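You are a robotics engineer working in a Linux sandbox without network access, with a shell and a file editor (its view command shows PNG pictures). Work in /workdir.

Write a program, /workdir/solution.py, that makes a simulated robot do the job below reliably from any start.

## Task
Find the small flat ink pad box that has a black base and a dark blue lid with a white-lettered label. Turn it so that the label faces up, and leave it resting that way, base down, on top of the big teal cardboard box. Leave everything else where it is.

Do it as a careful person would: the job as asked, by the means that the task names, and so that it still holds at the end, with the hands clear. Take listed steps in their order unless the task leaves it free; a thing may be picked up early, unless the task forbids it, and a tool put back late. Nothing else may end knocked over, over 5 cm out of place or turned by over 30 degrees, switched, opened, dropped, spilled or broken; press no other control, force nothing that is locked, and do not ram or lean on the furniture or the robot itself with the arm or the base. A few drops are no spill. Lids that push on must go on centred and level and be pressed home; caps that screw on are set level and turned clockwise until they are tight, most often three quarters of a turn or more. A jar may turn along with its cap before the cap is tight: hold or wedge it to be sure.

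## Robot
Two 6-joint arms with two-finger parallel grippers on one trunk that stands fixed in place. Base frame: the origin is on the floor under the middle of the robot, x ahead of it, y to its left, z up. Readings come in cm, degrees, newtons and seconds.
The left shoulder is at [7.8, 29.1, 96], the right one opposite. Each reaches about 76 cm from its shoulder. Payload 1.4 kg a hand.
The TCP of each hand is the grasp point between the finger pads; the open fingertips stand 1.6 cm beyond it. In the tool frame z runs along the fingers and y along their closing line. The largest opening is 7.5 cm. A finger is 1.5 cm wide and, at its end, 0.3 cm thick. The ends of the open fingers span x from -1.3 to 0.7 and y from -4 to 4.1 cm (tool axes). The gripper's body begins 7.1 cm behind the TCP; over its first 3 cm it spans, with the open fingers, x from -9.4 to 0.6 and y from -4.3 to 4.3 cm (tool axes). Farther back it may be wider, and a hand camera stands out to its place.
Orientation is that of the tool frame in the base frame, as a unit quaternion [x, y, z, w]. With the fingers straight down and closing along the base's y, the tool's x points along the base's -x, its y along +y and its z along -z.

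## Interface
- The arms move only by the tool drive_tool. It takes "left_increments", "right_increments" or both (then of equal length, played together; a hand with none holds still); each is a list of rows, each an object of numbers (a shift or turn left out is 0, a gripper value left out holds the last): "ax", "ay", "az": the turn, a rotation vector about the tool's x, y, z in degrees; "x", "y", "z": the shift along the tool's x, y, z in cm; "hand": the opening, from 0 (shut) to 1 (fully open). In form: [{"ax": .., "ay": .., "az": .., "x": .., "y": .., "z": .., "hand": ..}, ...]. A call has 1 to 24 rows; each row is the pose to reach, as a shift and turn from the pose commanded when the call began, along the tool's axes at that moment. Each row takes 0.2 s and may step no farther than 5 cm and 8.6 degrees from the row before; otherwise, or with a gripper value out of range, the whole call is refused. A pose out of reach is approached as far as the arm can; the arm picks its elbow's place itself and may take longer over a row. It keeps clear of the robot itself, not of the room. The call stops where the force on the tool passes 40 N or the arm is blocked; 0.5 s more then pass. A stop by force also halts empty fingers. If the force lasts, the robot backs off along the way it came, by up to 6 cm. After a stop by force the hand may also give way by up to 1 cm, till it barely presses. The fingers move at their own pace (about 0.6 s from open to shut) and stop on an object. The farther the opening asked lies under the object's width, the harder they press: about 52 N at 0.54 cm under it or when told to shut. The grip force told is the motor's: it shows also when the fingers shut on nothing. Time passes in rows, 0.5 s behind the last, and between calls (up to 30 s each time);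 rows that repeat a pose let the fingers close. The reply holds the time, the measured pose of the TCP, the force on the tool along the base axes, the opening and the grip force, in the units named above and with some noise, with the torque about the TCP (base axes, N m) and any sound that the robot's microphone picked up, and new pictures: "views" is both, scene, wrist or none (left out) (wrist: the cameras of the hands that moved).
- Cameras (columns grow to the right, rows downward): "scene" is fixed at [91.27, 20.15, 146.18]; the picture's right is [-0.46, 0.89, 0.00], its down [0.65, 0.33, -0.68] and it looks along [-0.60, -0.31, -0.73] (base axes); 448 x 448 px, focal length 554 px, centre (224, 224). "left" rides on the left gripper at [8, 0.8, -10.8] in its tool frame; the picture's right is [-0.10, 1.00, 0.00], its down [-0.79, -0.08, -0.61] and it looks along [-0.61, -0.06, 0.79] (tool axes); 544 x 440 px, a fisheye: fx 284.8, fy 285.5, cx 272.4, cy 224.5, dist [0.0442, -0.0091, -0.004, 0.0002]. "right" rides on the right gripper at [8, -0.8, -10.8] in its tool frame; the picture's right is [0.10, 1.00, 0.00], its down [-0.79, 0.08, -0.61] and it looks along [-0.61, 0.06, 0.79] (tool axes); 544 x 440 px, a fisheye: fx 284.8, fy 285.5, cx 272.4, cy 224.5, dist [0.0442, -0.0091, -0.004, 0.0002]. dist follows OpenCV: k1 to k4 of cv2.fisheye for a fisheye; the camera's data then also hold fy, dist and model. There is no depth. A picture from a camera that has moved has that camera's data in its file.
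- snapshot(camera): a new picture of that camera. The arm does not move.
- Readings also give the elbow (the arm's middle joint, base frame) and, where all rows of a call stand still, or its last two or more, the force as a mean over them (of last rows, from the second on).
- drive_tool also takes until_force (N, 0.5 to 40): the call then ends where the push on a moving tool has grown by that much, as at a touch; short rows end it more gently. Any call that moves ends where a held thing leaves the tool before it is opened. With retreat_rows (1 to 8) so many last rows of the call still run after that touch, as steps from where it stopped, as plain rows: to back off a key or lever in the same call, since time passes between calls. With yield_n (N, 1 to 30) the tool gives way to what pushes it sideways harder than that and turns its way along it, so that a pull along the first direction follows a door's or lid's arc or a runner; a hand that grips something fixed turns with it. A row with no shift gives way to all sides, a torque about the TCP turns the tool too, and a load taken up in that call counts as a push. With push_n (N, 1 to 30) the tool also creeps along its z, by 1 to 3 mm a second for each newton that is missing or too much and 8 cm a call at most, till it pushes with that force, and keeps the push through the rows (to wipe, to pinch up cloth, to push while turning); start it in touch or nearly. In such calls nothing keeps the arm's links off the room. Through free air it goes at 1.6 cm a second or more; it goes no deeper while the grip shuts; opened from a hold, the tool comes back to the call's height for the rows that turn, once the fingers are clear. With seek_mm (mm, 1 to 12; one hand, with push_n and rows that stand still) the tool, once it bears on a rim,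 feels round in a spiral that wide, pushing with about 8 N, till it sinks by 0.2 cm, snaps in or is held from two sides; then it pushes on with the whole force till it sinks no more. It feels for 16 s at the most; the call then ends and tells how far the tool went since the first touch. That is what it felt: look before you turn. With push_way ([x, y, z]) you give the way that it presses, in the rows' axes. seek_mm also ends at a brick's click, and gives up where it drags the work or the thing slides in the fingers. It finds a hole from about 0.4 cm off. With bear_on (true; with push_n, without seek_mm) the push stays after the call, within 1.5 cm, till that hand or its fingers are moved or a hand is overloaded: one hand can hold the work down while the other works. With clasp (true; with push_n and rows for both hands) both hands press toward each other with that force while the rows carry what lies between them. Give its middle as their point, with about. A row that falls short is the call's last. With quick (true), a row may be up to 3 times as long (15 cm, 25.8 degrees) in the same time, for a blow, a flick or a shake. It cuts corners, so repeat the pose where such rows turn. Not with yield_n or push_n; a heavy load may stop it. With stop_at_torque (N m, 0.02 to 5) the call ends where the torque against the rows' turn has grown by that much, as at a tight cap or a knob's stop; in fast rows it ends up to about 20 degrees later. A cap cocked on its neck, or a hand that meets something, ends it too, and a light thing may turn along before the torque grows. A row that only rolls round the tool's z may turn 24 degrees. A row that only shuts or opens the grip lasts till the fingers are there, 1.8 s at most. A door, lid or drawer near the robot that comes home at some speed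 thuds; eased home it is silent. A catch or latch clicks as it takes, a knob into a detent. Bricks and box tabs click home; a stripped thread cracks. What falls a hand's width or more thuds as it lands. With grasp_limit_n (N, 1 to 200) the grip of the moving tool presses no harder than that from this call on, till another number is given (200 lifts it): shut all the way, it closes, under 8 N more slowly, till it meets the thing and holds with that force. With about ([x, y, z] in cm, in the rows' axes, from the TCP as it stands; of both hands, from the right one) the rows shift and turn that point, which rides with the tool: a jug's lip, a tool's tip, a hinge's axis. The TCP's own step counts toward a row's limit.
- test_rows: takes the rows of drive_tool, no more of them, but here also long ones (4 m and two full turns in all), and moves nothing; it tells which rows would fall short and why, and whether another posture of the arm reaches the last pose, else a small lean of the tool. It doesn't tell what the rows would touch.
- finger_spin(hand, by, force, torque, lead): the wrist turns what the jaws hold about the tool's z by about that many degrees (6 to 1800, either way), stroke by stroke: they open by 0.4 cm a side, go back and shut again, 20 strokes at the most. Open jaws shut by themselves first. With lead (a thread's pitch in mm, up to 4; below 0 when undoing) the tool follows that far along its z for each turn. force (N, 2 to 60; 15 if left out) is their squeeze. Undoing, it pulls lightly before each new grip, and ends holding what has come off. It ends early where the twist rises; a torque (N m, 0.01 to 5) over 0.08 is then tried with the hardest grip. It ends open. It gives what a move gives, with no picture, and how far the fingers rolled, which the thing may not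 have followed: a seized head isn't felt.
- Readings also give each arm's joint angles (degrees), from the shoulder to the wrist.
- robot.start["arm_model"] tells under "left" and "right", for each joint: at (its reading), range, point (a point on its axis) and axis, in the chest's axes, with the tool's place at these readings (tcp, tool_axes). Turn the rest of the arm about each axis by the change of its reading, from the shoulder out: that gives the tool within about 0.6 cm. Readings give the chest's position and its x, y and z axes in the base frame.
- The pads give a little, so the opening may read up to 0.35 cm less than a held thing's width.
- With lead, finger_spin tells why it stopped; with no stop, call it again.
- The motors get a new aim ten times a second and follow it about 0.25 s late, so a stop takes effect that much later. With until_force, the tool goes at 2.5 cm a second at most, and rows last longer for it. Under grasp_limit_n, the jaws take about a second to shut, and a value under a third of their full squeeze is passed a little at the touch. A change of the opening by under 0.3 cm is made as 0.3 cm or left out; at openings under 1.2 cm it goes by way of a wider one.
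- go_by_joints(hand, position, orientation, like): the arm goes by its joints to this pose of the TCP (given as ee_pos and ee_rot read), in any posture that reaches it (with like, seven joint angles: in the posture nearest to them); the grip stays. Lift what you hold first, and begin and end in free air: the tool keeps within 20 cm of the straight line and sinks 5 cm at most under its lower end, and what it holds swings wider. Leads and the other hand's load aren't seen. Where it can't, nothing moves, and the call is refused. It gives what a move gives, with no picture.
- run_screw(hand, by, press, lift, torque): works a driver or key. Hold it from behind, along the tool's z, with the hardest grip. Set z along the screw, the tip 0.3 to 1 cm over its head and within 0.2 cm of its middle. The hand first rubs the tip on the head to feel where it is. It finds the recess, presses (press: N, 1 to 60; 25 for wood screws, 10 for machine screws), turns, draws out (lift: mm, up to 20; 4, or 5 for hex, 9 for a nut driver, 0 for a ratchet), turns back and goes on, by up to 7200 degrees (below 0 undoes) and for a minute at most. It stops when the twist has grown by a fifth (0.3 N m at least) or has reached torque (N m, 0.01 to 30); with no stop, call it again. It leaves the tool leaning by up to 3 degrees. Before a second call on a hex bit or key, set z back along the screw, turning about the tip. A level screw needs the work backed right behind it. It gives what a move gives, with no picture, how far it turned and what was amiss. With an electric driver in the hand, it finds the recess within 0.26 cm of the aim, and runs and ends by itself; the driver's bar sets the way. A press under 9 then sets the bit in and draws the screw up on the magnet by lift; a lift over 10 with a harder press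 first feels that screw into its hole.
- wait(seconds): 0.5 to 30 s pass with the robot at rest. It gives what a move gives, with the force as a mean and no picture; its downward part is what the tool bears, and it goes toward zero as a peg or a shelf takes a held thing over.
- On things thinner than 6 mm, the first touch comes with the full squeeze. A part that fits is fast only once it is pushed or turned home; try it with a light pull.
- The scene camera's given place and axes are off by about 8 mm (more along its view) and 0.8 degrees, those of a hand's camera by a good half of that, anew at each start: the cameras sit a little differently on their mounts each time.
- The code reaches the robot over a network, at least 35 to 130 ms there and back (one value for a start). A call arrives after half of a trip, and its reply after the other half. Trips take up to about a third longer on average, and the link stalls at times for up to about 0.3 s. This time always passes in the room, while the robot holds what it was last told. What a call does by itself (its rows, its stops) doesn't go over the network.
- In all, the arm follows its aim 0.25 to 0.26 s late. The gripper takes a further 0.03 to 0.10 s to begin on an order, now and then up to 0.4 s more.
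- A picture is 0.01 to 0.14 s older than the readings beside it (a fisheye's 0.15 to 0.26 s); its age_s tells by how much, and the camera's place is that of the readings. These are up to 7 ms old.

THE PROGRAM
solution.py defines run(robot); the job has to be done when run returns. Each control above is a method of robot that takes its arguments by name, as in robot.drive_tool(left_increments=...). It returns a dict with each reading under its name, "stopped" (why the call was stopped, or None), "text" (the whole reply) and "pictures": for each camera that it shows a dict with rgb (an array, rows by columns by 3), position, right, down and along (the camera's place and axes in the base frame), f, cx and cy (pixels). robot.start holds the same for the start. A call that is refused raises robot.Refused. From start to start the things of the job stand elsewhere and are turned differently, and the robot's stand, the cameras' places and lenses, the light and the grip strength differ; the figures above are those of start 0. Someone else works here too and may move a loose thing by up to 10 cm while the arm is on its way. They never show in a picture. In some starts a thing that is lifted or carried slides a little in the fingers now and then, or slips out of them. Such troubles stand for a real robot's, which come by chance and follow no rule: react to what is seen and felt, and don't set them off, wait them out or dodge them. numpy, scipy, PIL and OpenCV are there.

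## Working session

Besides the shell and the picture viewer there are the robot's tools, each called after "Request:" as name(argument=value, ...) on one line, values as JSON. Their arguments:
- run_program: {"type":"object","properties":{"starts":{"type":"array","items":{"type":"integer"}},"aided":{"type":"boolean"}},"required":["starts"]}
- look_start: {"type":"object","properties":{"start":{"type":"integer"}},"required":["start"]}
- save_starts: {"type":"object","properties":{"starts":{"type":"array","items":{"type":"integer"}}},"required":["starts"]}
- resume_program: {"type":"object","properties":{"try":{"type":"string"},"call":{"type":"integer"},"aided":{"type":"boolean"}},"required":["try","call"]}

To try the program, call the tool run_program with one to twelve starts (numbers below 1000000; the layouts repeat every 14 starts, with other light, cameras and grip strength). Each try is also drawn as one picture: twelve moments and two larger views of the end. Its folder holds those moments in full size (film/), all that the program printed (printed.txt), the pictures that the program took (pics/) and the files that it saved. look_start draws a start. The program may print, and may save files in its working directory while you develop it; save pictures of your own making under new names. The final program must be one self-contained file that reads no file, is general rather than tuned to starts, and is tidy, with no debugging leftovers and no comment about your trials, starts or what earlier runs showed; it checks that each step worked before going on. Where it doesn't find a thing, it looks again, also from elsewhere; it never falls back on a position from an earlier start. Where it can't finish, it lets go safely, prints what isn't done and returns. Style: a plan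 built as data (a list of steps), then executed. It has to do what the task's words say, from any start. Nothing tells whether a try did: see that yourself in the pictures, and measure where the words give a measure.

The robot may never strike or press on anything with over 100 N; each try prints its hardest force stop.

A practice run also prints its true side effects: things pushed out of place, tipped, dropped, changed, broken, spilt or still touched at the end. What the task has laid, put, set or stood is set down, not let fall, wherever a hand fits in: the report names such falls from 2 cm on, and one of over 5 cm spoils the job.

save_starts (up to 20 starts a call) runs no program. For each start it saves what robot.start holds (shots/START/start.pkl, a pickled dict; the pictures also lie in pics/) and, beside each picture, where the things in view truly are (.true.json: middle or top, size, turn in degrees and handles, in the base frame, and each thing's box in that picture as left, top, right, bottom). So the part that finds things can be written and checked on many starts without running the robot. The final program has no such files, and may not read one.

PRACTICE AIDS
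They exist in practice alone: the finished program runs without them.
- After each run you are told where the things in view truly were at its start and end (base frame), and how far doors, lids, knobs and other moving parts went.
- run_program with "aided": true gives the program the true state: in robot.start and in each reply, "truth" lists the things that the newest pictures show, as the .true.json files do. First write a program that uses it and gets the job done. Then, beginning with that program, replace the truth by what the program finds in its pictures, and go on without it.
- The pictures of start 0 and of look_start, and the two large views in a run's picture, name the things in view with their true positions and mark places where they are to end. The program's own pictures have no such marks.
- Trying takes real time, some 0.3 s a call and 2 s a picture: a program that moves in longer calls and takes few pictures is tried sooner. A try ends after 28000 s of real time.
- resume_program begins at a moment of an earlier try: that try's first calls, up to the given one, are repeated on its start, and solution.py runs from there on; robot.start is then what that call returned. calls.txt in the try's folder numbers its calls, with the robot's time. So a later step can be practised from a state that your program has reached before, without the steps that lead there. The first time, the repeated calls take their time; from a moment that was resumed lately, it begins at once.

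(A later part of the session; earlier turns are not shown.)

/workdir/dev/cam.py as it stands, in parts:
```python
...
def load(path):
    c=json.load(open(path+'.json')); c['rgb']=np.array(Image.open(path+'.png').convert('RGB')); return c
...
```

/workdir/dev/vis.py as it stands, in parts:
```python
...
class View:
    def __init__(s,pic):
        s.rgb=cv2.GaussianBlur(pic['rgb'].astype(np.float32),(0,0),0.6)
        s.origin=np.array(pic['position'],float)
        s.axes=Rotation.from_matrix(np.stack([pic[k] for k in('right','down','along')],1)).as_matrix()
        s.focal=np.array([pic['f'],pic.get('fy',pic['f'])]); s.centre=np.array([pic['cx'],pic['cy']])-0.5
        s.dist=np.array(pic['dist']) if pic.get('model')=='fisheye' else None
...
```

View /workdir/dev/a.png

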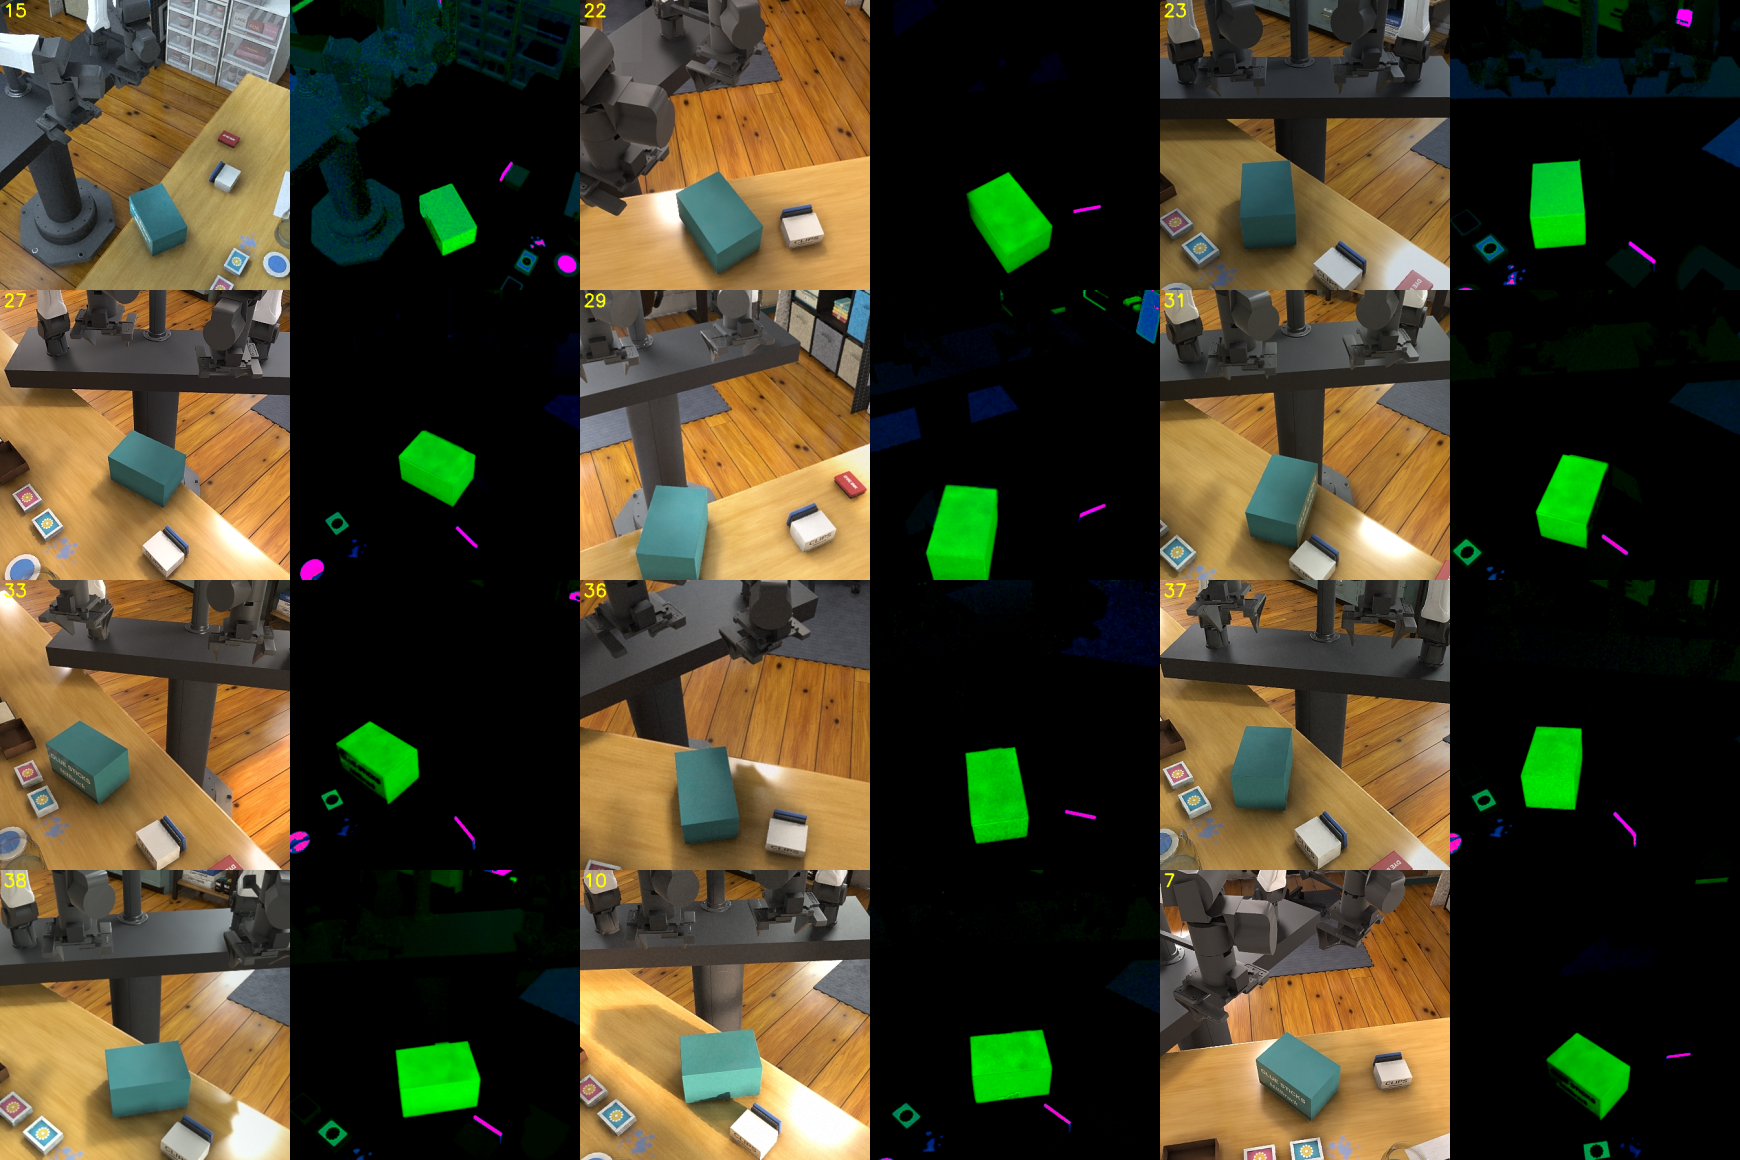

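```bash
cd /workdir; mkdir -p src
cat > src/p1_geometry.py <<'E'
"""Turn the dark blue ink pad label up and leave it on top of the teal box.

The job goes in rounds. Each round looks for the box and the pad, builds a list of steps for
one transfer of the pad, and executes it. The pad is held by its ends with slanted fingers, so
a quarter turn of the hand lays it flat. Where one hand cannot both fetch it and reach the box,
the pad is first laid on a bare spot of the table. The arms' readings are only roughly right,
so every close move is steered by the hand's own camera. Lengths are in cm, angles in degrees,
and poses are 4 x 4 matrices or arrays of them.
"""
import itertools
from collections import namedtuple

import cv2
import numpy as np
from scipy.optimize import least_squares
from scipy.spatial.transform import Rotation

X, Y, UP = np.eye(3)
SIGNS = np.array(list(itertools.product((-1.0, 1.0), repeat=3)))

# The things, about their middles. The pad's z is the way its label faces.
PAD_HALF = np.array([3.1, 2.2, 0.85])
LID = (np.array([-3.11, -2.18, -0.05]), np.array([3.11, 2.18, 0.85]))
BASE = (np.array([-2.95, -2.08, -0.85]), np.array([2.95, 2.08, -0.05]))
BOX_HALF = np.array([7.5, 5.0, 4.5])
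USUAL_TABLE_HEIGHT = 75.0

# The gripper, in the tool frame. A finger's rim is listed as (x, thickness, z).
FULL_OPENING = 7.5
FRONT_RIM = np.array([[0.65, 2.7, -5.5], [0.65, 1.99, -4.0], [0.65, 1.4, -2.7],
                      [0.65, 0.82, -1.3], [0.65, 0.55, 0.0], [0.65, 0.28, 1.6]])
BACK_RIM = np.array([[-0.55, 0.28, 1.6], [-1.8, 0.55, 0.0], [-2.9, 0.82, -1.3], [-4.0, 1.4, -2.7],
                     [-5.3, 1.99, -4.0], [-7.5, 2.4, -5.0], [-9.8, 2.7, -5.5]])
FINGER_OUTLINE = np.array([*FRONT_RIM[[1, 3, 4, 5]], [0.65, 0, 1.6], [-0.52, 0, 1.6],
                           [-2.19, 0, -0.5], [-4.16, 0, -3.6]])


class Setback(Exception):
    """A step did not work out; the round begins anew."""


# ---------------------------------------------------------------- geometry

def unit(v):
    return v / np.linalg.norm(v, axis=-1, keepdims=True)


def frame(position, axes=np.eye(3)):
    position = np.asarray(position, float)
    pose = np.zeros(np.broadcast_shapes(position.shape[:-1], axes.shape[:-2]) + (4, 4))
    pose[..., :3, :3], pose[..., :3, 3], pose[..., 3, 3] = axes, position, 1.0
    return pose


def turned(vector):
    """The turn by a rotation vector."""
    vector = np.asarray(vector, float)
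    axes = Rotation.from_rotvec(vector.reshape(-1, 3), degrees=True).as_matrix()
    return frame(np.zeros(3), axes.reshape(vector.shape[:-1] + (3, 3)))


def spin(axis, angles):
    return turned(np.multiply.outer(angles, axis))


def turn_of(pose):
    return Rotation.from_matrix(pose[..., :3, :3]).as_rotvec(degrees=True)


def place_of(pose):
    return pose[..., :3, 3]


def inverse(pose):
    axes = np.swapaxes(pose[..., :3, :3], -1, -2)
    return frame(-(axes @ pose[..., :3, 3:])[..., 0], axes)


def carried(pose, points):
    """Points of a body, brought to where the pose puts them."""
    return points @ np.swapaxes(pose[..., :3, :3], -1, -2) + pose[..., None, :3, 3]


def nudged(pose, step):
    """The pose shifted by step[:3] and turned about its own origin by step[3:], in outer axes."""
    return frame(place_of(pose) + step[..., :3], (turned(step[..., 3:]) @ pose)[..., :3, :3])


def gap_between(a, b):
    """The distance and the angle between two poses."""
    change = inverse(a) @ b
    return np.linalg.norm(place_of(change), axis=-1), np.linalg.norm(turn_of(change), axis=-1)


def foot_of(pose, half):
    """The height of a box's lowest corner."""
    return pose[..., 2, 3] - np.abs(pose[..., 2, :3]) @ half


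def distance_to_box(points, pose, half):
    beyond = np.abs((points - place_of(pose)) @ pose[:3, :3]) - half
    return np.linalg.norm(np.maximum(beyond, 0), axis=-1) + np.minimum(beyond.max(-1), 0)


def ray_depths(origin, rays, poses, low, high):
    """How far each ray goes till it meets a box, for each pose of the box; inf for a miss."""
    back = inverse(poses)
    start = carried(back, origin[None])[:, 0].astype(np.float32)
    near, far = 0.0, np.inf
    for axis in range(3):
        way = back[:, axis, :3].astype(np.float32) @ rays.T.astype(np.float32) + 1e-9
        a, b = ((np.float32(end[axis]) - start[:, axis, None]) / way for end in (low, high))
        near, far = np.maximum(near, np.minimum(a, b)), np.minimum(far, np.maximum(a, b))
    return np.where(near < far, near, np.inf)


def rounded_box(low, high, radius):
    """The corner points of a box with rounded edges."""
    centres = np.where(SIGNS > 0, high - radius, low + radius)
    ways = unit((SIGNS[1:] + 1) / 2)
    return np.unique((centres[:, None] + radius * SIGNS[:, None] * ways).reshape(-1, 3), axis=0)


def on_fingers(points, opening):
    """Points of one finger, put on both fingers at this opening."""
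    return [(points + Y * opening / 2) * [1, side, 1] for side in (-1, 1)]


E
cat > src/p2_vision.py <<'E'
# ---------------------------------------------------------------- pictures

def sample(image, pixels):
    pixels = pixels.astype(np.float32)
    return cv2.remap(image, pixels[..., 0], pixels[..., 1], cv2.INTER_LINEAR,
                     borderMode=cv2.BORDER_REPLICATE)


def camera_pose(picture):
    axes = np.stack([picture[name] for name in ("right", "down", "along")], axis=1)
    return frame(picture["position"], Rotation.from_matrix(axes).as_matrix())


class View:
    """A picture, the camera that took it, and maps of the colours that matter."""

    def __init__(self, picture, pose=None):
        self.pose = camera_pose(picture) if pose is None else pose
        self.origin = place_of(self.pose)
        self.focal = np.array([picture["f"], picture.get("fy", picture["f"])])
        self.centre = np.array([picture["cx"], picture["cy"]]) - 0.5
        self.fisheye = [*picture["dist"][::-1], 1] if picture.get("model") == "fisheye" else None
        self.rgb = cv2.GaussianBlur(np.asarray(picture["rgb"], np.float32), (0, 0), 0.6)
        r, g, b = np.moveaxis(self.rgb, 2, 0)
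        self.blue = np.minimum((b - r) / (b + r + 20), 1.6 * (b - g) / (b + g + 20))
        self.teal = np.minimum((g - r) / (g + r + 20), 0.4 - 2 * (b - g) / (b + g + 20))
        self.wood = (r - b > 0.2 * r + 6) & (g > 0.42 * r) & (g < 1.02 * r) & (g > b)
        self.seen = np.ones(r.shape, np.uint8)
        if self.fisheye:
            rows, columns = np.indices(r.shape)
            self.seen[np.hypot(columns - self.centre[0], rows - self.centre[1])
                      > 1.04 * self.focal[0]] = 0

    def project(self, points):
        local = (points - self.origin) @ self.pose[:3, :3]
        if not self.fisheye:
            return local[..., :2] / np.maximum(local[..., 2:], 1e-3) * self.focal + self.centre
        radius = np.linalg.norm(local[..., :2], axis=-1, keepdims=True) + 1e-9
        angle = np.arctan2(radius, local[..., 2:])
        bent = angle * np.polyval(self.fisheye, np.minimum(angle, 1.3) ** 2)
        return local[..., :2] * bent / radius * self.focal + self.centre

    def rays(self, pixels):
        flat = (pixels - self.centre) / self.focal
        bent = np.linalg.norm(flat, axis=-1, keepdims=True) + 1e-9
        angle = bent if self.fisheye else np.arctan(bent)
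        for _ in range(6 if self.fisheye else 0):
            angle = bent / np.polyval(self.fisheye, angle ** 2)
        return np.concatenate([flat * np.sin(angle) / bent, np.cos(angle)], -1) @ self.pose[:3, :3].T

    def shows(self, pixels, border=0):
        size = np.array(self.seen.shape[::-1]) - 1
        inside = ((pixels >= border) & (pixels <= size - border)).all(-1)
        column, row = np.moveaxis(np.clip(pixels, 0, size).round().astype(int), -1, 0)
        return inside & (self.seen[row, column] > 0)

    def hide(self, points, margin):
        """Leaves out what a convex body with these corners covers."""
        hull = cv2.convexHull(self.project(points).round().astype(np.int32))
        cv2.fillConvexPoly(self.seen, hull, 0)
        cv2.polylines(self.seen, [hull], True, 0, 2 * margin)

    def hide_gripper(self, tool, opening):
        for finger in on_fingers(np.vstack([FRONT_RIM[0], FINGER_OUTLINE]), opening):
            outline = self.project(carried(tool, finger))
            rim = np.vstack([outline, outline[[-1, 0]] + [0, 60]]).round().astype(np.int32)
            cv2.fillPoly(self.seen, [rim], 0)
            cv2.polylines(self.seen, [rim], True, 0, 3)
        self.seen[int(self.project(carried(tool, FRONT_RIM[:1] * [1, 0, 1]))[0, 1]):] = 0

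    def black(self, pixels):
        """How black each pixel is, against the brightness round the given pixels."""
        value = self.rgb.max(2)
        bright = np.percentile(sample(value, pixels[None]), 80)
        warmth = (self.rgb[..., 0] - self.rgb[..., 2]) / (value + 30)
        return np.clip(np.minimum((0.8 - value / bright) / 0.25, (0.3 - warmth) / 0.15), 0, 1)


def camera_mount(picture, tool):
    """Where a hand's camera truly sits in the tool frame, from the outline of its open fingers."""
    view = View(picture, inverse(tool) @ camera_pose(picture))
    points, ways = [], []
    for side, corners in zip((-1, 1), on_fingers(FINGER_OUTLINE, FULL_OPENING)):
        for a, b, count in zip(corners, corners[1:], (12, 6, 8, 2, 6, 8, 8)):
            points.append(a + np.outer((np.arange(count) + 0.5) / count, b - a))
            ways.append(np.tile(side * unit(b - a), (count, 1)))
    points, ways = np.vstack(points), np.vstack(ways)
    normals = unit(view.project(points + 0.01 * ways) - view.project(points))[:, ::-1] * [-1, 1]

    across, along = np.arange(-1.2, 1.21, 0.08), np.arange(-2.0, 2.01, 0.2)
    shifts = np.stack(np.meshgrid(across, across, along), -1).reshape(-1, 3) @ view.pose[:3, :3].T
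    pixels = view.project(points - shifts[:, None])
    level = np.log(cv2.GaussianBlur(view.rgb, (0, 0), 1.2) + 20)
    contrast = (sample(level, pixels + 2 * normals) - sample(level, pixels - 2 * normals)).max(2)
    shift = shifts[np.argmax(np.clip(contrast, -0.3, 0.4).mean(1))]

    for reach in (4, 2):
        steps = np.arange(-reach - 1, reach + 1.01, 0.25)
        pixels = view.project(points - shift)
        profile = sample(view.rgb, pixels[:, None] + steps[:, None] * normals[:, None])
        slope = np.linalg.norm(profile[:, 8:] - profile[:, :-8], axis=2)
        weight = np.maximum(slope - 0.7 * slope.max(1, keepdims=True), 0) + 1e-9
        edges = pixels + (weight @ steps[4:-4] / weight.sum(1))[:, None] * normals
        clear = slope.max(1) > 12
        fit = least_squares(lambda s: ((view.project(points - s) - edges) * normals).sum(1) * clear,
                            shift, loss="cauchy", f_scale=0.7)
        shift = fit.x
    return frame(shift) @ view.pose, np.mean(clear & (np.abs(fit.fun) < 1.0))


# ---------------------------------------------------------------- finding things

Sighting = namedtuple("Sighting", "score pose")
PAD_RESTS = np.array([*spin(X, [0, 30, 60, 87, 135, 180]), spin(Y, 90)])
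LID_POINTS = rounded_box(*LID, 0.2)
PAD_POINTS = np.vstack([LID_POINTS, rounded_box(*BASE, 0.2)])


def blobs(view, colour, seed_levels, least_pixels):
    """Filled masks of the patches of a colour, each cut at a share of its own strength."""
    found = []
    for seed_level in seed_levels:
        seeds = ((colour > seed_level) & (view.seen > 0)).astype(np.uint8)
        count, labels, stats, _ = cv2.connectedComponentsWithStats(seeds)
        for k in sorted(range(1, count), key=lambda k: -stats[k, cv2.CC_STAT_AREA])[:12]:
            seed = labels == k
            if seed.sum() < least_pixels or any(mask[seed].mean() > 0.3 for mask in found):
                continue
            wide = (colour > 0.45 * np.median(colour[seed])) & (view.seen > 0)
            parts = cv2.connectedComponents(wide.astype(np.uint8))[1]
            part = (parts == np.bincount(parts[seed & wide]).argmax()).astype(np.uint8)
            contours = cv2.findContours(part, cv2.RETR_EXTERNAL, cv2.CHAIN_APPROX_SIMPLE)[0]
            found.append(cv2.drawContours(part, contours, -1, 1, -1).astype(np.float32))
    return found


def pixels_round(view, pixel, radius, count):
    steps = np.linspace(-radius, radius, count)
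    pixels = np.stack(np.meshgrid(steps, steps), -1).reshape(-1, 2)
    pixels = pixel + pixels[np.linalg.norm(pixels, axis=1) <= radius]
    return pixels[view.shows(pixels)]


def centre_of(mask):
    return np.argwhere(mask > 0).mean(0)[::-1]


def on_level(view, pixel, heights):
    """Where a pixel's ray comes down to these heights."""
    ray = view.rays(pixel)
    return view.origin + np.multiply.outer((heights - view.origin[2]) / min(ray[2], -0.05), ray)


def climb(score, pose, view, stride, rounds):
    """Pattern search for the best place and heading of an upright or resting thing."""
    sight = unit(place_of(pose) - view.origin)
    across = unit(np.cross(sight, view.pose[:3, 1]))
    ways = np.zeros((4, 6))
    ways[:3, :3], ways[3, 5] = [across, np.cross(sight, across), 3 * sight], 12
    ways = np.vstack([np.zeros(6), ways, -ways, ways[1:3].sum(0), -ways[1:3].sum(0)])
    for _ in range(rounds):
        trials = nudged(pose, stride * ways)
        scores = score(trials)
        pose = trials[np.argmax(scores)]
        stride *= 0.6 if np.argmax(scores) == 0 else 1
        if stride < 0.04:
            break
    return Sighting(scores.max(), pose)


def match_pad(view, mask, supports):
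    """The resting pose of the pad that explains a blue patch best, and how well it does."""
    middle = centre_of(mask)
    distance = np.linalg.norm(on_level(view, middle, np.mean(supports) + 1.5) - view.origin)
    pixels = pixels_round(view, middle, 7.5 * view.focal[0] / distance, 64)
    rays = view.rays(pixels)
    blue = sample(mask, pixels[None])[0]
    black = sample(view.black(pixels), pixels[None])[0] * (1 - blue)
    outside = mask.sum() * (distance * 63 / 15 / view.focal[0]) ** 2 - blue.sum()

    def parts(poses):
        lid, base = (ray_depths(view.origin, rays, poses, *part) for part in (LID, BASE))
        return (lid < base).astype(np.float32), (base < lid).astype(np.float32)

    def score(poses):
        lid, base = parts(poses)
        agreed = lid @ blue + 0.6 * base @ black
        claimed = lid @ (1 - blue) + blue.sum() + max(outside, 0) + 0.6 * base.sum(1) + 1
        floating = np.abs(foot_of(poses, PAD_HALF)[:, None] - supports).min(1)
        return agreed / claimed - 0.006 * floating ** 2

    starts = []
    for support, rest in itertools.product(supports, PAD_RESTS):
        poses = spin(UP, np.arange(0, 360, 15)) @ rest
        poses[:, :3, 3] = on_level(view, middle, support - foot_of(rest, PAD_HALF))
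        lid = parts(poses)[0] + 1e-6
        drawn = lid @ pixels / lid.sum(1, keepdims=True)
        poses[:, :3, 3] = [on_level(view, 2 * middle - at, poses[0, 2, 3]) for at in drawn]
        scores = score(poses)
        starts += [Sighting(scores[k], poses[k]) for k in np.argsort(-scores)[:2]]
    starts.sort(key=lambda s: -s.score)
    return max((climb(score, s.pose, view, 0.4, 24) for s in starts[:6]), key=lambda s: s.score)


def pad_sightings(view, table, box, within):
    """The blue patches that could be the pad, best first; within() tells which places count."""
    found = []
    for mask in blobs(view, view.blue, (0.25, 0.11), 12):
        middle, supports = centre_of(mask), [table]
        top = box[2, 3] + BOX_HALF[2]
        if distance_to_box(on_level(view, middle, top), box, BOX_HALF) < 3:
            supports.append(top)
        places = on_level(view, middle, np.array(supports) + 1.5)
        areas = mask.sum() * (np.linalg.norm(places - view.origin, axis=1) / view.focal[0]) ** 2
        if any(within(place) and 0.8 < area < 60 for place, area in zip(places, areas)):
            found.append(match_pad(view, mask, np.array(supports)))
    return sorted(found, key=lambda s: -s.score)


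def box_sighting(view, table, within, expected=None):
    """The pose of the teal box that explains a teal patch best, or None."""
    found = []
    for mask in blobs(view, view.teal, (0.14,), 150):
        place = on_level(view, centre_of(mask), table + 1.4 * BOX_HALF[2])
        distance = np.linalg.norm(place - view.origin)
        if within(place) and mask.sum() * (distance / view.focal[0]) ** 2 > 12:
            found.append((mask, place, distance))
    if not found:
        return None
    mask, place, distance = max(found, key=lambda f: f[0].sum())
    mask = np.maximum.reduce([m for m, p, _ in found if np.linalg.norm(p - place) < 14])
    pixels = pixels_round(view, centre_of(mask), view.focal[0] * np.arctan(17 / distance), 80)
    rays = view.rays(pixels)
    teal = sample(mask, pixels[None])[0]
    # Grey, white or blue pixels may belong to something in front of the box, so they count less.
    other = (1 - teal) * (0.3 + 0.7 * sample(view.wood.astype(np.float32), pixels[None])[0])

    def score(poses):
        box = np.isfinite(ray_depths(view.origin, rays, poses, -BOX_HALF, BOX_HALF))
        doubt = 0.002 * (foot_of(poses, BOX_HALF) - table) ** 2
        if expected is not None:
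            doubt += 0.004 * np.minimum(np.linalg.norm(place_of(poses - expected), axis=1), 6)
        return box @ teal / (teal.sum() + box @ other + 1) - doubt

    poses = frame([*place[:2], table + BOX_HALF[2]]) @ spin(UP, np.arange(0, 180, 30))
    starts = [*poses] if expected is None else [*poses, expected]
    best = max((climb(score, pose, view, 1.5, 12) for pose in starts), key=lambda s: s.score)
    return climb(score, best.pose, view, 0.5, 40)


def silhouette(view, body, pose):
    """Points along the outline of a convex body, their pixels and the outward normals there."""
    corners = carried(pose, body) - view.origin
    sight = unit(corners.mean(0))
    across = unit(np.cross(view.pose[:3, 1], sight))
    flat = corners @ np.stack([across, np.cross(sight, across)], 1) / (corners @ sight)[:, None]
    hull = body[cv2.convexHull(flat.astype(np.float32), returnPoints=False)[:, 0]]
    ends = view.project(carried(pose, hull))
    points, ways = [np.zeros((0, 3))], [np.zeros((0, 3))]
    for k in range(len(hull)):
        count = int(np.linalg.norm(ends[k] - ends[k - 1]) / 3)
        if count > 1:
            way = hull[k] - hull[k - 1]
            points.append(hull[k - 1] + np.outer((np.arange(count) + 0.5) / count, way))
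            ways.append(np.tile(unit(way), (count, 1)))
    points, ways = np.vstack(points), np.vstack(ways)
    pixels = view.project(carried(pose, points))
    normals = unit(view.project(carried(pose, points + 0.01 * ways)) - pixels)[:, ::-1] * [1, -1]
    return points, pixels, normals


def edge_offsets(member, shade, pixels, normals, reach):
    """How far out along each normal a thing's colour ends, and how clearly it does."""
    steps = np.arange(-reach - 3, reach + 3.01, 0.5)
    lines = pixels[:, None] + steps[:, None] * normals[:, None]
    aside = normals[:, None, ::-1] * [1, -1]
    member, shade = (sum(sample(image, lines + k * aside) for k in (-1, 0, 1)) / 3
                     for image in (member, shade))
    drop = np.lib.stride_tricks.sliding_window_view(member, 13, axis=1) @ np.sign(6 - np.arange(13)) / 6
    best = np.argmax(drop * (1 - 0.3 * (steps[6:-6] / reach) ** 2), axis=1)
    window = np.take_along_axis(shade, best[:, None] + np.arange(13), axis=1)
    inner, outer = window[:, :2].mean(1, keepdims=True), window[:, -2:].mean(1, keepdims=True)
    share = np.clip((window - outer) / np.maximum(inner - outer, 1.0), 0, 1)
    return steps[best] + 0.5 * share.sum(1) - 0.25, drop[np.arange(len(drop)), best]


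def fit_outline(view, body, member, shade, pose, reaches, leeway):
    """Fits a body's outline to the edge of its colour; the score is the share that agrees.

    leeway is the turn from the given pose that weighs as much as a pixel of misfit.
    """
    step = np.zeros(6)
    for reach in reaches:
        points, pixels, normals = silhouette(view, body, nudged(pose, step))
        visible = view.shows(pixels - 2 * normals, 5)
        if visible.sum() < 20:
            return Sighting(0.0, pose)
        offsets, clearness = edge_offsets(member, shade, pixels, normals, reach)
        edges = pixels + offsets[:, None] * normals
        used = visible & (clearness > 0.3) & view.shows(edges - 2 * normals, 5)

        def misfit(trial):
            return ((view.project(carried(nudged(pose, trial), points)) - edges) * normals).sum(1)

        for _ in range(4):
            now = misfit(step)
            slopes = np.stack([misfit(step + 1e-3 * way) - now for way in np.eye(6)], 1) / 1e-3
            weights = used / (1 + (now / (0.25 * reach)) ** 2)
            hold = np.diag([0.3] * 3 + [leeway ** -2] * 3)
            step = step - np.linalg.solve(slopes.T * weights @ slopes + hold,
                                          slopes.T * weights @ now + hold @ step)
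    return Sighting(np.sum(used & (np.abs(misfit(step)) < 1.5)) / visible.sum(), nudged(pose, step))


def membership(view, colour, pose, half):
    """A colour's map, scaled to run from 0 to 1 for the thing at this pose."""
    pixels = view.project(carried(pose, half * np.random.default_rng(0).uniform(-1, 1, (400, 3))))
    values = sample(colour, pixels[None])[0][view.shows(pixels)]
    level = max(np.percentile(values, 70) if len(values) else 0.0, 0.12)
    return np.clip((colour / level - 0.15) / 0.5, 0, 1)


def fit_pad(view, pose, reaches, leeway):
    """The pad's exact pose: by the lid's outline from the label side, else by its whole outline."""
    member, body = membership(view, view.blue, pose, PAD_HALF), LID_POINTS
    if unit(view.origin - place_of(pose)) @ pose[:3, 2] < 0.25:
        around = view.project(carried(pose, np.vstack([1.5 * PAD_POINTS, 2 * PAD_POINTS])))
        member, body = np.maximum(member, view.black(around)), PAD_POINTS
    return fit_outline(view, body, member, view.rgb[..., 2] - view.rgb[..., 0], pose, reaches, leeway)


def fit_box(view, pose):
    member = membership(view, view.teal, pose, BOX_HALF)
    return fit_outline(view, SIGNS * BOX_HALF, member, view.rgb[..., 1] - view.rgb[..., 0],
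                       pose, (14, 7, 3), 1.0)


E
cat > dev/tv.py <<'E'
import sys,pickle,json,time;sys.path.insert(0,'dev')
exec(open('src/p1_geometry.py').read()+open('src/p2_vision.py').read())
np.set_printoptions(precision=1,suppress=True,linewidth=200)
within=lambda p: p[0]>20 and min(np.hypot(p[0]-6,p[1]-30),np.hypot(p[0]-6,p[1]+30))<82
for s in range(40):
    st=pickle.load(open(f'shots/{s}/start.pkl','rb'));T=json.load(open(f'shots/{s}/pics/000_scene.true.json'))['things']
    pad=[x for x in T if x['name']=='ink pad case' and x['tilt']>50][0]; box=[x for x in T if x['name']=='supply box'][0]
    t=time.time();v=View(st['pictures']['scene'])
    b=box_sighting(v,75,within);f=fit_box(v,b.pose);t1=time.time()
    yaw=lambda P:(np.degrees(np.arctan2(P[1,0],P[0,0]))-box['yaw']+90)%180-90
    S=pad_sightings(v,foot_of(b.pose,BOX_HALF),b.pose,within)
    Q=[camera_mount(st['pictures'][n],frame(st[n+'_ee_pos'],Rotation.from_quat(st[n+'_ee_rot']).as_matrix()))[1] for n in('left','right')]
    print(s,f'box {b.score:.2f}',place_of(b.pose)-box['centre'],f'{yaw(b.pose):.0f} fit {f.score:.2f}',place_of(f.pose)-box['centre'],'| pad',f'{S[0].score:.2f}',place_of(S[0].pose)-pad['centre'],f'tilt {np.degrees(np.arccos(S[0].pose[2,2])):.0f}',[round(float(x.score),2) for x in S[1:3]],f'{t1-t:.1f}s mount {Q[0]:.2f} {Q[1]:.2f}')
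E
time python3 dev/tv.py
```

```text
0 box 0.99 [-0.4  0.5  0.2] -1 fit 1.00 [-0.3  0.6  0.4] | pad 0.72 [-2.6  0.2 -1.2] tilt 60 [] 0.1s mount 0.99 0.94
1 box 0.98 [-0.3 -1.7  0.7] 1 fit 0.95 [-0.3 -2.   1.4] | pad 0.77 [-0.4 -0.8 -0.1] tilt 87 [0.64, 0.43] 0.1s mount 0.94 0.91
2 box 0.99 [-0.4 -1.3 -0.1] 2 fit 1.00 [-0.2 -1.2  0.1] | pad 0.65 [-1.7 -0.2 -1.2] tilt 60 [0.6, 0.54] 0.1s mount 0.86 0.95
3 box 0.97 [-0.8 -0.3 -1.7] -2 fit 0.90 [-1.3 -0.7 -2.1] | pad 0.77 [-1.2 -1.1 -2. ] tilt 87 [0.74, 0.7] 0.1s mount 0.93 0.96
4 box 0.98 [-1.5 -2.4 -0.6] 0 fit 1.00 [-0.9 -1.8  0.3] | pad 0.65 [-2.1 -3.1 -1. ] tilt 87 [0.37] 0.1s mount 0.96 0.68
5 box 0.97 [ 0.7 -1.4 -1. ] -2 fit 0.96 [ 0.9 -1.8 -1.7] | pad 0.87 [ 2. -2. -3.] tilt 0 [0.66, 0.48] 0.1s mount 0.94 0.99
6 box 0.98 [ 0.9 -1.  -0.4] -2 fit 1.00 [ 0.7 -1.1 -1. ] | pad 0.74 [  7.9 -31.3  -0.1] tilt 90 [0.71, 0.24] 0.1s mount 0.96 0.96
7 box 0.92 [-1.3  2.6 -1.1] -2 fit 0.67 [-0.9  2.  -0.3] | pad 0.72 [-1.6  4.4 -2.2] tilt 60 [0.45] 0.1s mount 0.94 0.95
8 box 0.98 [-0.3 -0.2 -0.8] 0 fit 0.99 [-0.2 -0.2 -0.8] | pad 0.59 [-0.9 -0.5 -2.2] tilt 87 [0.21, 0.08] 0.1s mount 0.96 0.97
9 box 0.99 [-2.2  1.  -0.1] -1 fit 1.00 [-1.9  1.2  0.3] | pad 0.57 [-2.6  0.8 -0.9] tilt 87 [0.44, 0.25] 0.1s mount 0.95 0.97
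10 box 0.99 [-0.9 -0.3  0.7] -0 fit 1.00 [-0.6 -0.2  1. ] | pad 0.67 [-1.8  0.5 -0.3] tilt 60 [0.59, 0.37] 0.1s mount 0.98 0.91
11 box 0.99 [-1.  -0.3 -1.5] 1 fit 1.00 [-0.8 -0.1 -1.2] | pad 0.74 [  5.6 -31.9  -1.4] tilt 60 [0.62] 0.1s mount 0.97 0.99
12 box 0.99 [-1.2 -2.2 -0.3] -1 fit 1.00 [-1.  -1.3  0.3] | pad 0.87 [-0.8 -2.  -0.8] tilt 87 [0.49] 0.1s mount 0.94 0.95
13 box 0.99 [ 0.2 -0.5  0.2] -1 fit 1.00 [ 0.2 -0.6  0.2] | pad 0.57 [ 0.4 -0.8 -0.4] tilt 87 [0.49, 0.43] 0.0s mount 0.91 0.99
14 box 0.98 [-0.6 -0.  -1.1] -1 fit 1.00 [-0.5 -0.1 -1.1] | pad 0.65 [30.  -3.6 -0.7] tilt 90 [0.56, 0.27] 0.0s mount 0.98 0.97
15 box 0.97 [0.9 0.9 0.2] -0 fit 0.94 [1.  1.  0.1] | pad 0.66 [ 19.2 -21.6  -0.7] tilt 30 [0.62, 0.15] 0.1s mount 0.90 0.97
16 box 0.99 [-1.5 -0.8  1.2] -0 fit 1.00 [-1.1 -0.5  1.6] | pad 0.68 [-1.7 -1.4  0.2] tilt 87 [0.35] 0.1s mount 0.99 0.89
17 box 0.92 [-0.6 -0.2 -1. ] 0 fit 0.66 [-0.8 -0.4 -1.3] | pad 0.59 [-1.8 -0.3 -2.1] tilt 60 [0.58, 0.21] 0.0s mount 0.85 0.88
18 box 0.95 [-1.6 -0.2 -2. ] -1 fit 0.69 [-1.4 -0.1 -1.8] | pad 0.77 [-1.7 -0.7 -3.2] tilt 87 [0.22] 0.0s mount 0.94 0.94
19 box 0.93 [-2.4 -0.5  0.2] -0 fit 0.71 [-1.   0.3  1.3] | pad 0.72 [ 21.1 -17.7   0.5] tilt 60 [0.6, 0.56] 0.1s mount 0.86 0.90
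20 box 0.98 [-0.4  1.9 -1.8] -0 fit 1.00 [-0.8  1.7 -2.3] | pad 0.75 [-1.1  1.1 -2.6] tilt 87 [0.55, 0.22] 0.0s mount 0.97 0.91
21 box 0.99 [ 0.6  0.6 -1. ] 0 fit 1.00 [ 0.4  0.4 -1.1] | pad 0.66 [ 0.5  0.3 -1.1] tilt 87 [0.5, 0.21] 0.1s mount 0.95 0.96
22 box 0.97 [-1.3 -0.2 -2.4] 0 fit 0.96 [-1.3 -0.  -2.6] | pad 0.74 [-1.6  0.7 -3.1] tilt 60 [] 0.1s mount 0.96 0.99
23 box 0.99 [-0.  -0.5 -1.3] 0 fit 1.00 [-0.2 -0.5 -1.4] | pad 0.77 [-1.3  0.2 -1.7] tilt 60 [0.76, 0.6] 0.1s mount 0.96 1.00
24 box 0.98 [-0.  -1.7  0.2] -1 fit 1.00 [ 0.1 -1.7  0.4] | pad 0.62 [-0.8 -1.8 -1.4] tilt 87 [0.47, 0.37] 0.1s mount 0.93 0.87
25 box 0.98 [0.4 0.4 0.2] -0 fit 1.00 [0.6 0.4 0.4] | pad 0.83 [  9.4 -29.5  -1.4] tilt 0 [0.75, 0.68] 0.1s mount 0.91 0.93
26 box 0.99 [-1.1  0.3 -0.1] 0 fit 1.00 [-1.1  0.3 -0. ] | pad 0.76 [-1.7  1.4 -0.5] tilt 60 [] 0.1s mount 0.97 0.91
27 box 0.99 [-0.7  0.8 -0.1] -1 fit 1.00 [-0.6  0.7  0.1] | pad 0.82 [  7.7 -30.3  -2.4] tilt 0 [0.65, 0.58] 0.1s mount 0.95 0.93
28 box 0.96 [-3.  -1.1 -2.3] -3 fit 1.00 [-2.3 -2.7 -3.6] | pad 0.70 [17.2 25.5 -2.4] tilt 60 [0.64, 0.61] 0.1s mount 0.93 0.96
29 box 0.99 [-0.3 -0.4 -0.7] 1 fit 1.00 [-0.3 -0.4 -1. ] | pad 0.72 [-1.3  0.3 -1.1] tilt 60 [] 0.1s mount 0.88 0.96
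30 box 0.99 [-0.8 -0.9 -0.7] -1 fit 1.00 [-0.9 -1.  -0.8] | pad 0.82 [-0.4 -1.3 -1.6] tilt 87 [0.7, 0.66] 0.1s mount 0.97 0.91
31 box 0.94 [ 0.3  0.7 -1.3] 2 fit 0.54 [ 0.2  0.4 -1.5] | pad 0.67 [-0.4  1.3 -2. ] tilt 60 [0.64, 0.18] 0.1s mount 0.98 0.99
32 box 0.94 [-1.1  0.  -2.4] 0 fit 0.59 [-1.1  0.3 -2.1] | pad 0.72 [  6.9 -31.9  -3.6] tilt 30 [0.71, 0.68] 0.1s mount 0.85 0.94
33 box 0.91 [-2.   1.  -1.3] -3 fit 0.70 [-0.7  1.2 -0.2] | pad 0.81 [  6.9 -30.5  -1.4] tilt 87 [0.58, 0.21] 0.0s mount 0.97 0.97
34 box 0.98 [-0.6  0.3 -1.3] 0 fit 1.00 [-0.6  0.3 -1.4] | pad 0.77 [-0.5 -0.4 -1.6] tilt 90 [0.53, 0.24] 0.1s mount 0.98 0.99
35 box 0.99 [-1.6  0.2 -1.5] 0 fit 1.00 [-1.5  0.3 -1.3] | pad 0.75 [  5.9 -30.3  -1.4] tilt 90 [0.59, 0.22] 0.1s mount 0.93 0.95
36 box 0.99 [ 0.7 -0.3 -1. ] 0 fit 1.00 [ 0.7 -0.2 -1.2] | pad 0.68 [ 0.2  0.7 -2.2] tilt 60 [] 0.1s mount 0.98 0.99
37 box 0.99 [-1.1 -0.3  0.3] -1 fit 1.00 [-0.9 -0.2  0.5] | pad 0.68 [  6.4 -31.3  -0. ] tilt 30 [0.62, 0.51] 0.1s mount 0.89 0.96
38 box 0.99 [ 0.8  0.5 -0.9] -0 fit 1.00 [ 0.8  0.5 -0.9] | pad 0.80 [-0.3  1.4 -1.9] tilt 60 [0.57, 0.27] 0.1s mount 0.97 0.91
39 box 0.99 [ 2.3  0.7 -0.6] 1 fit 1.00 [ 2.4  0.5 -0.6] | pad 0.64 [ 3.   0.5 -0.7] tilt 87 [0.64, 0.6] 0.1s mount 0.95 0.96
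real	0m44.036s
user	0m39.282s
sys	0m4.471s
```

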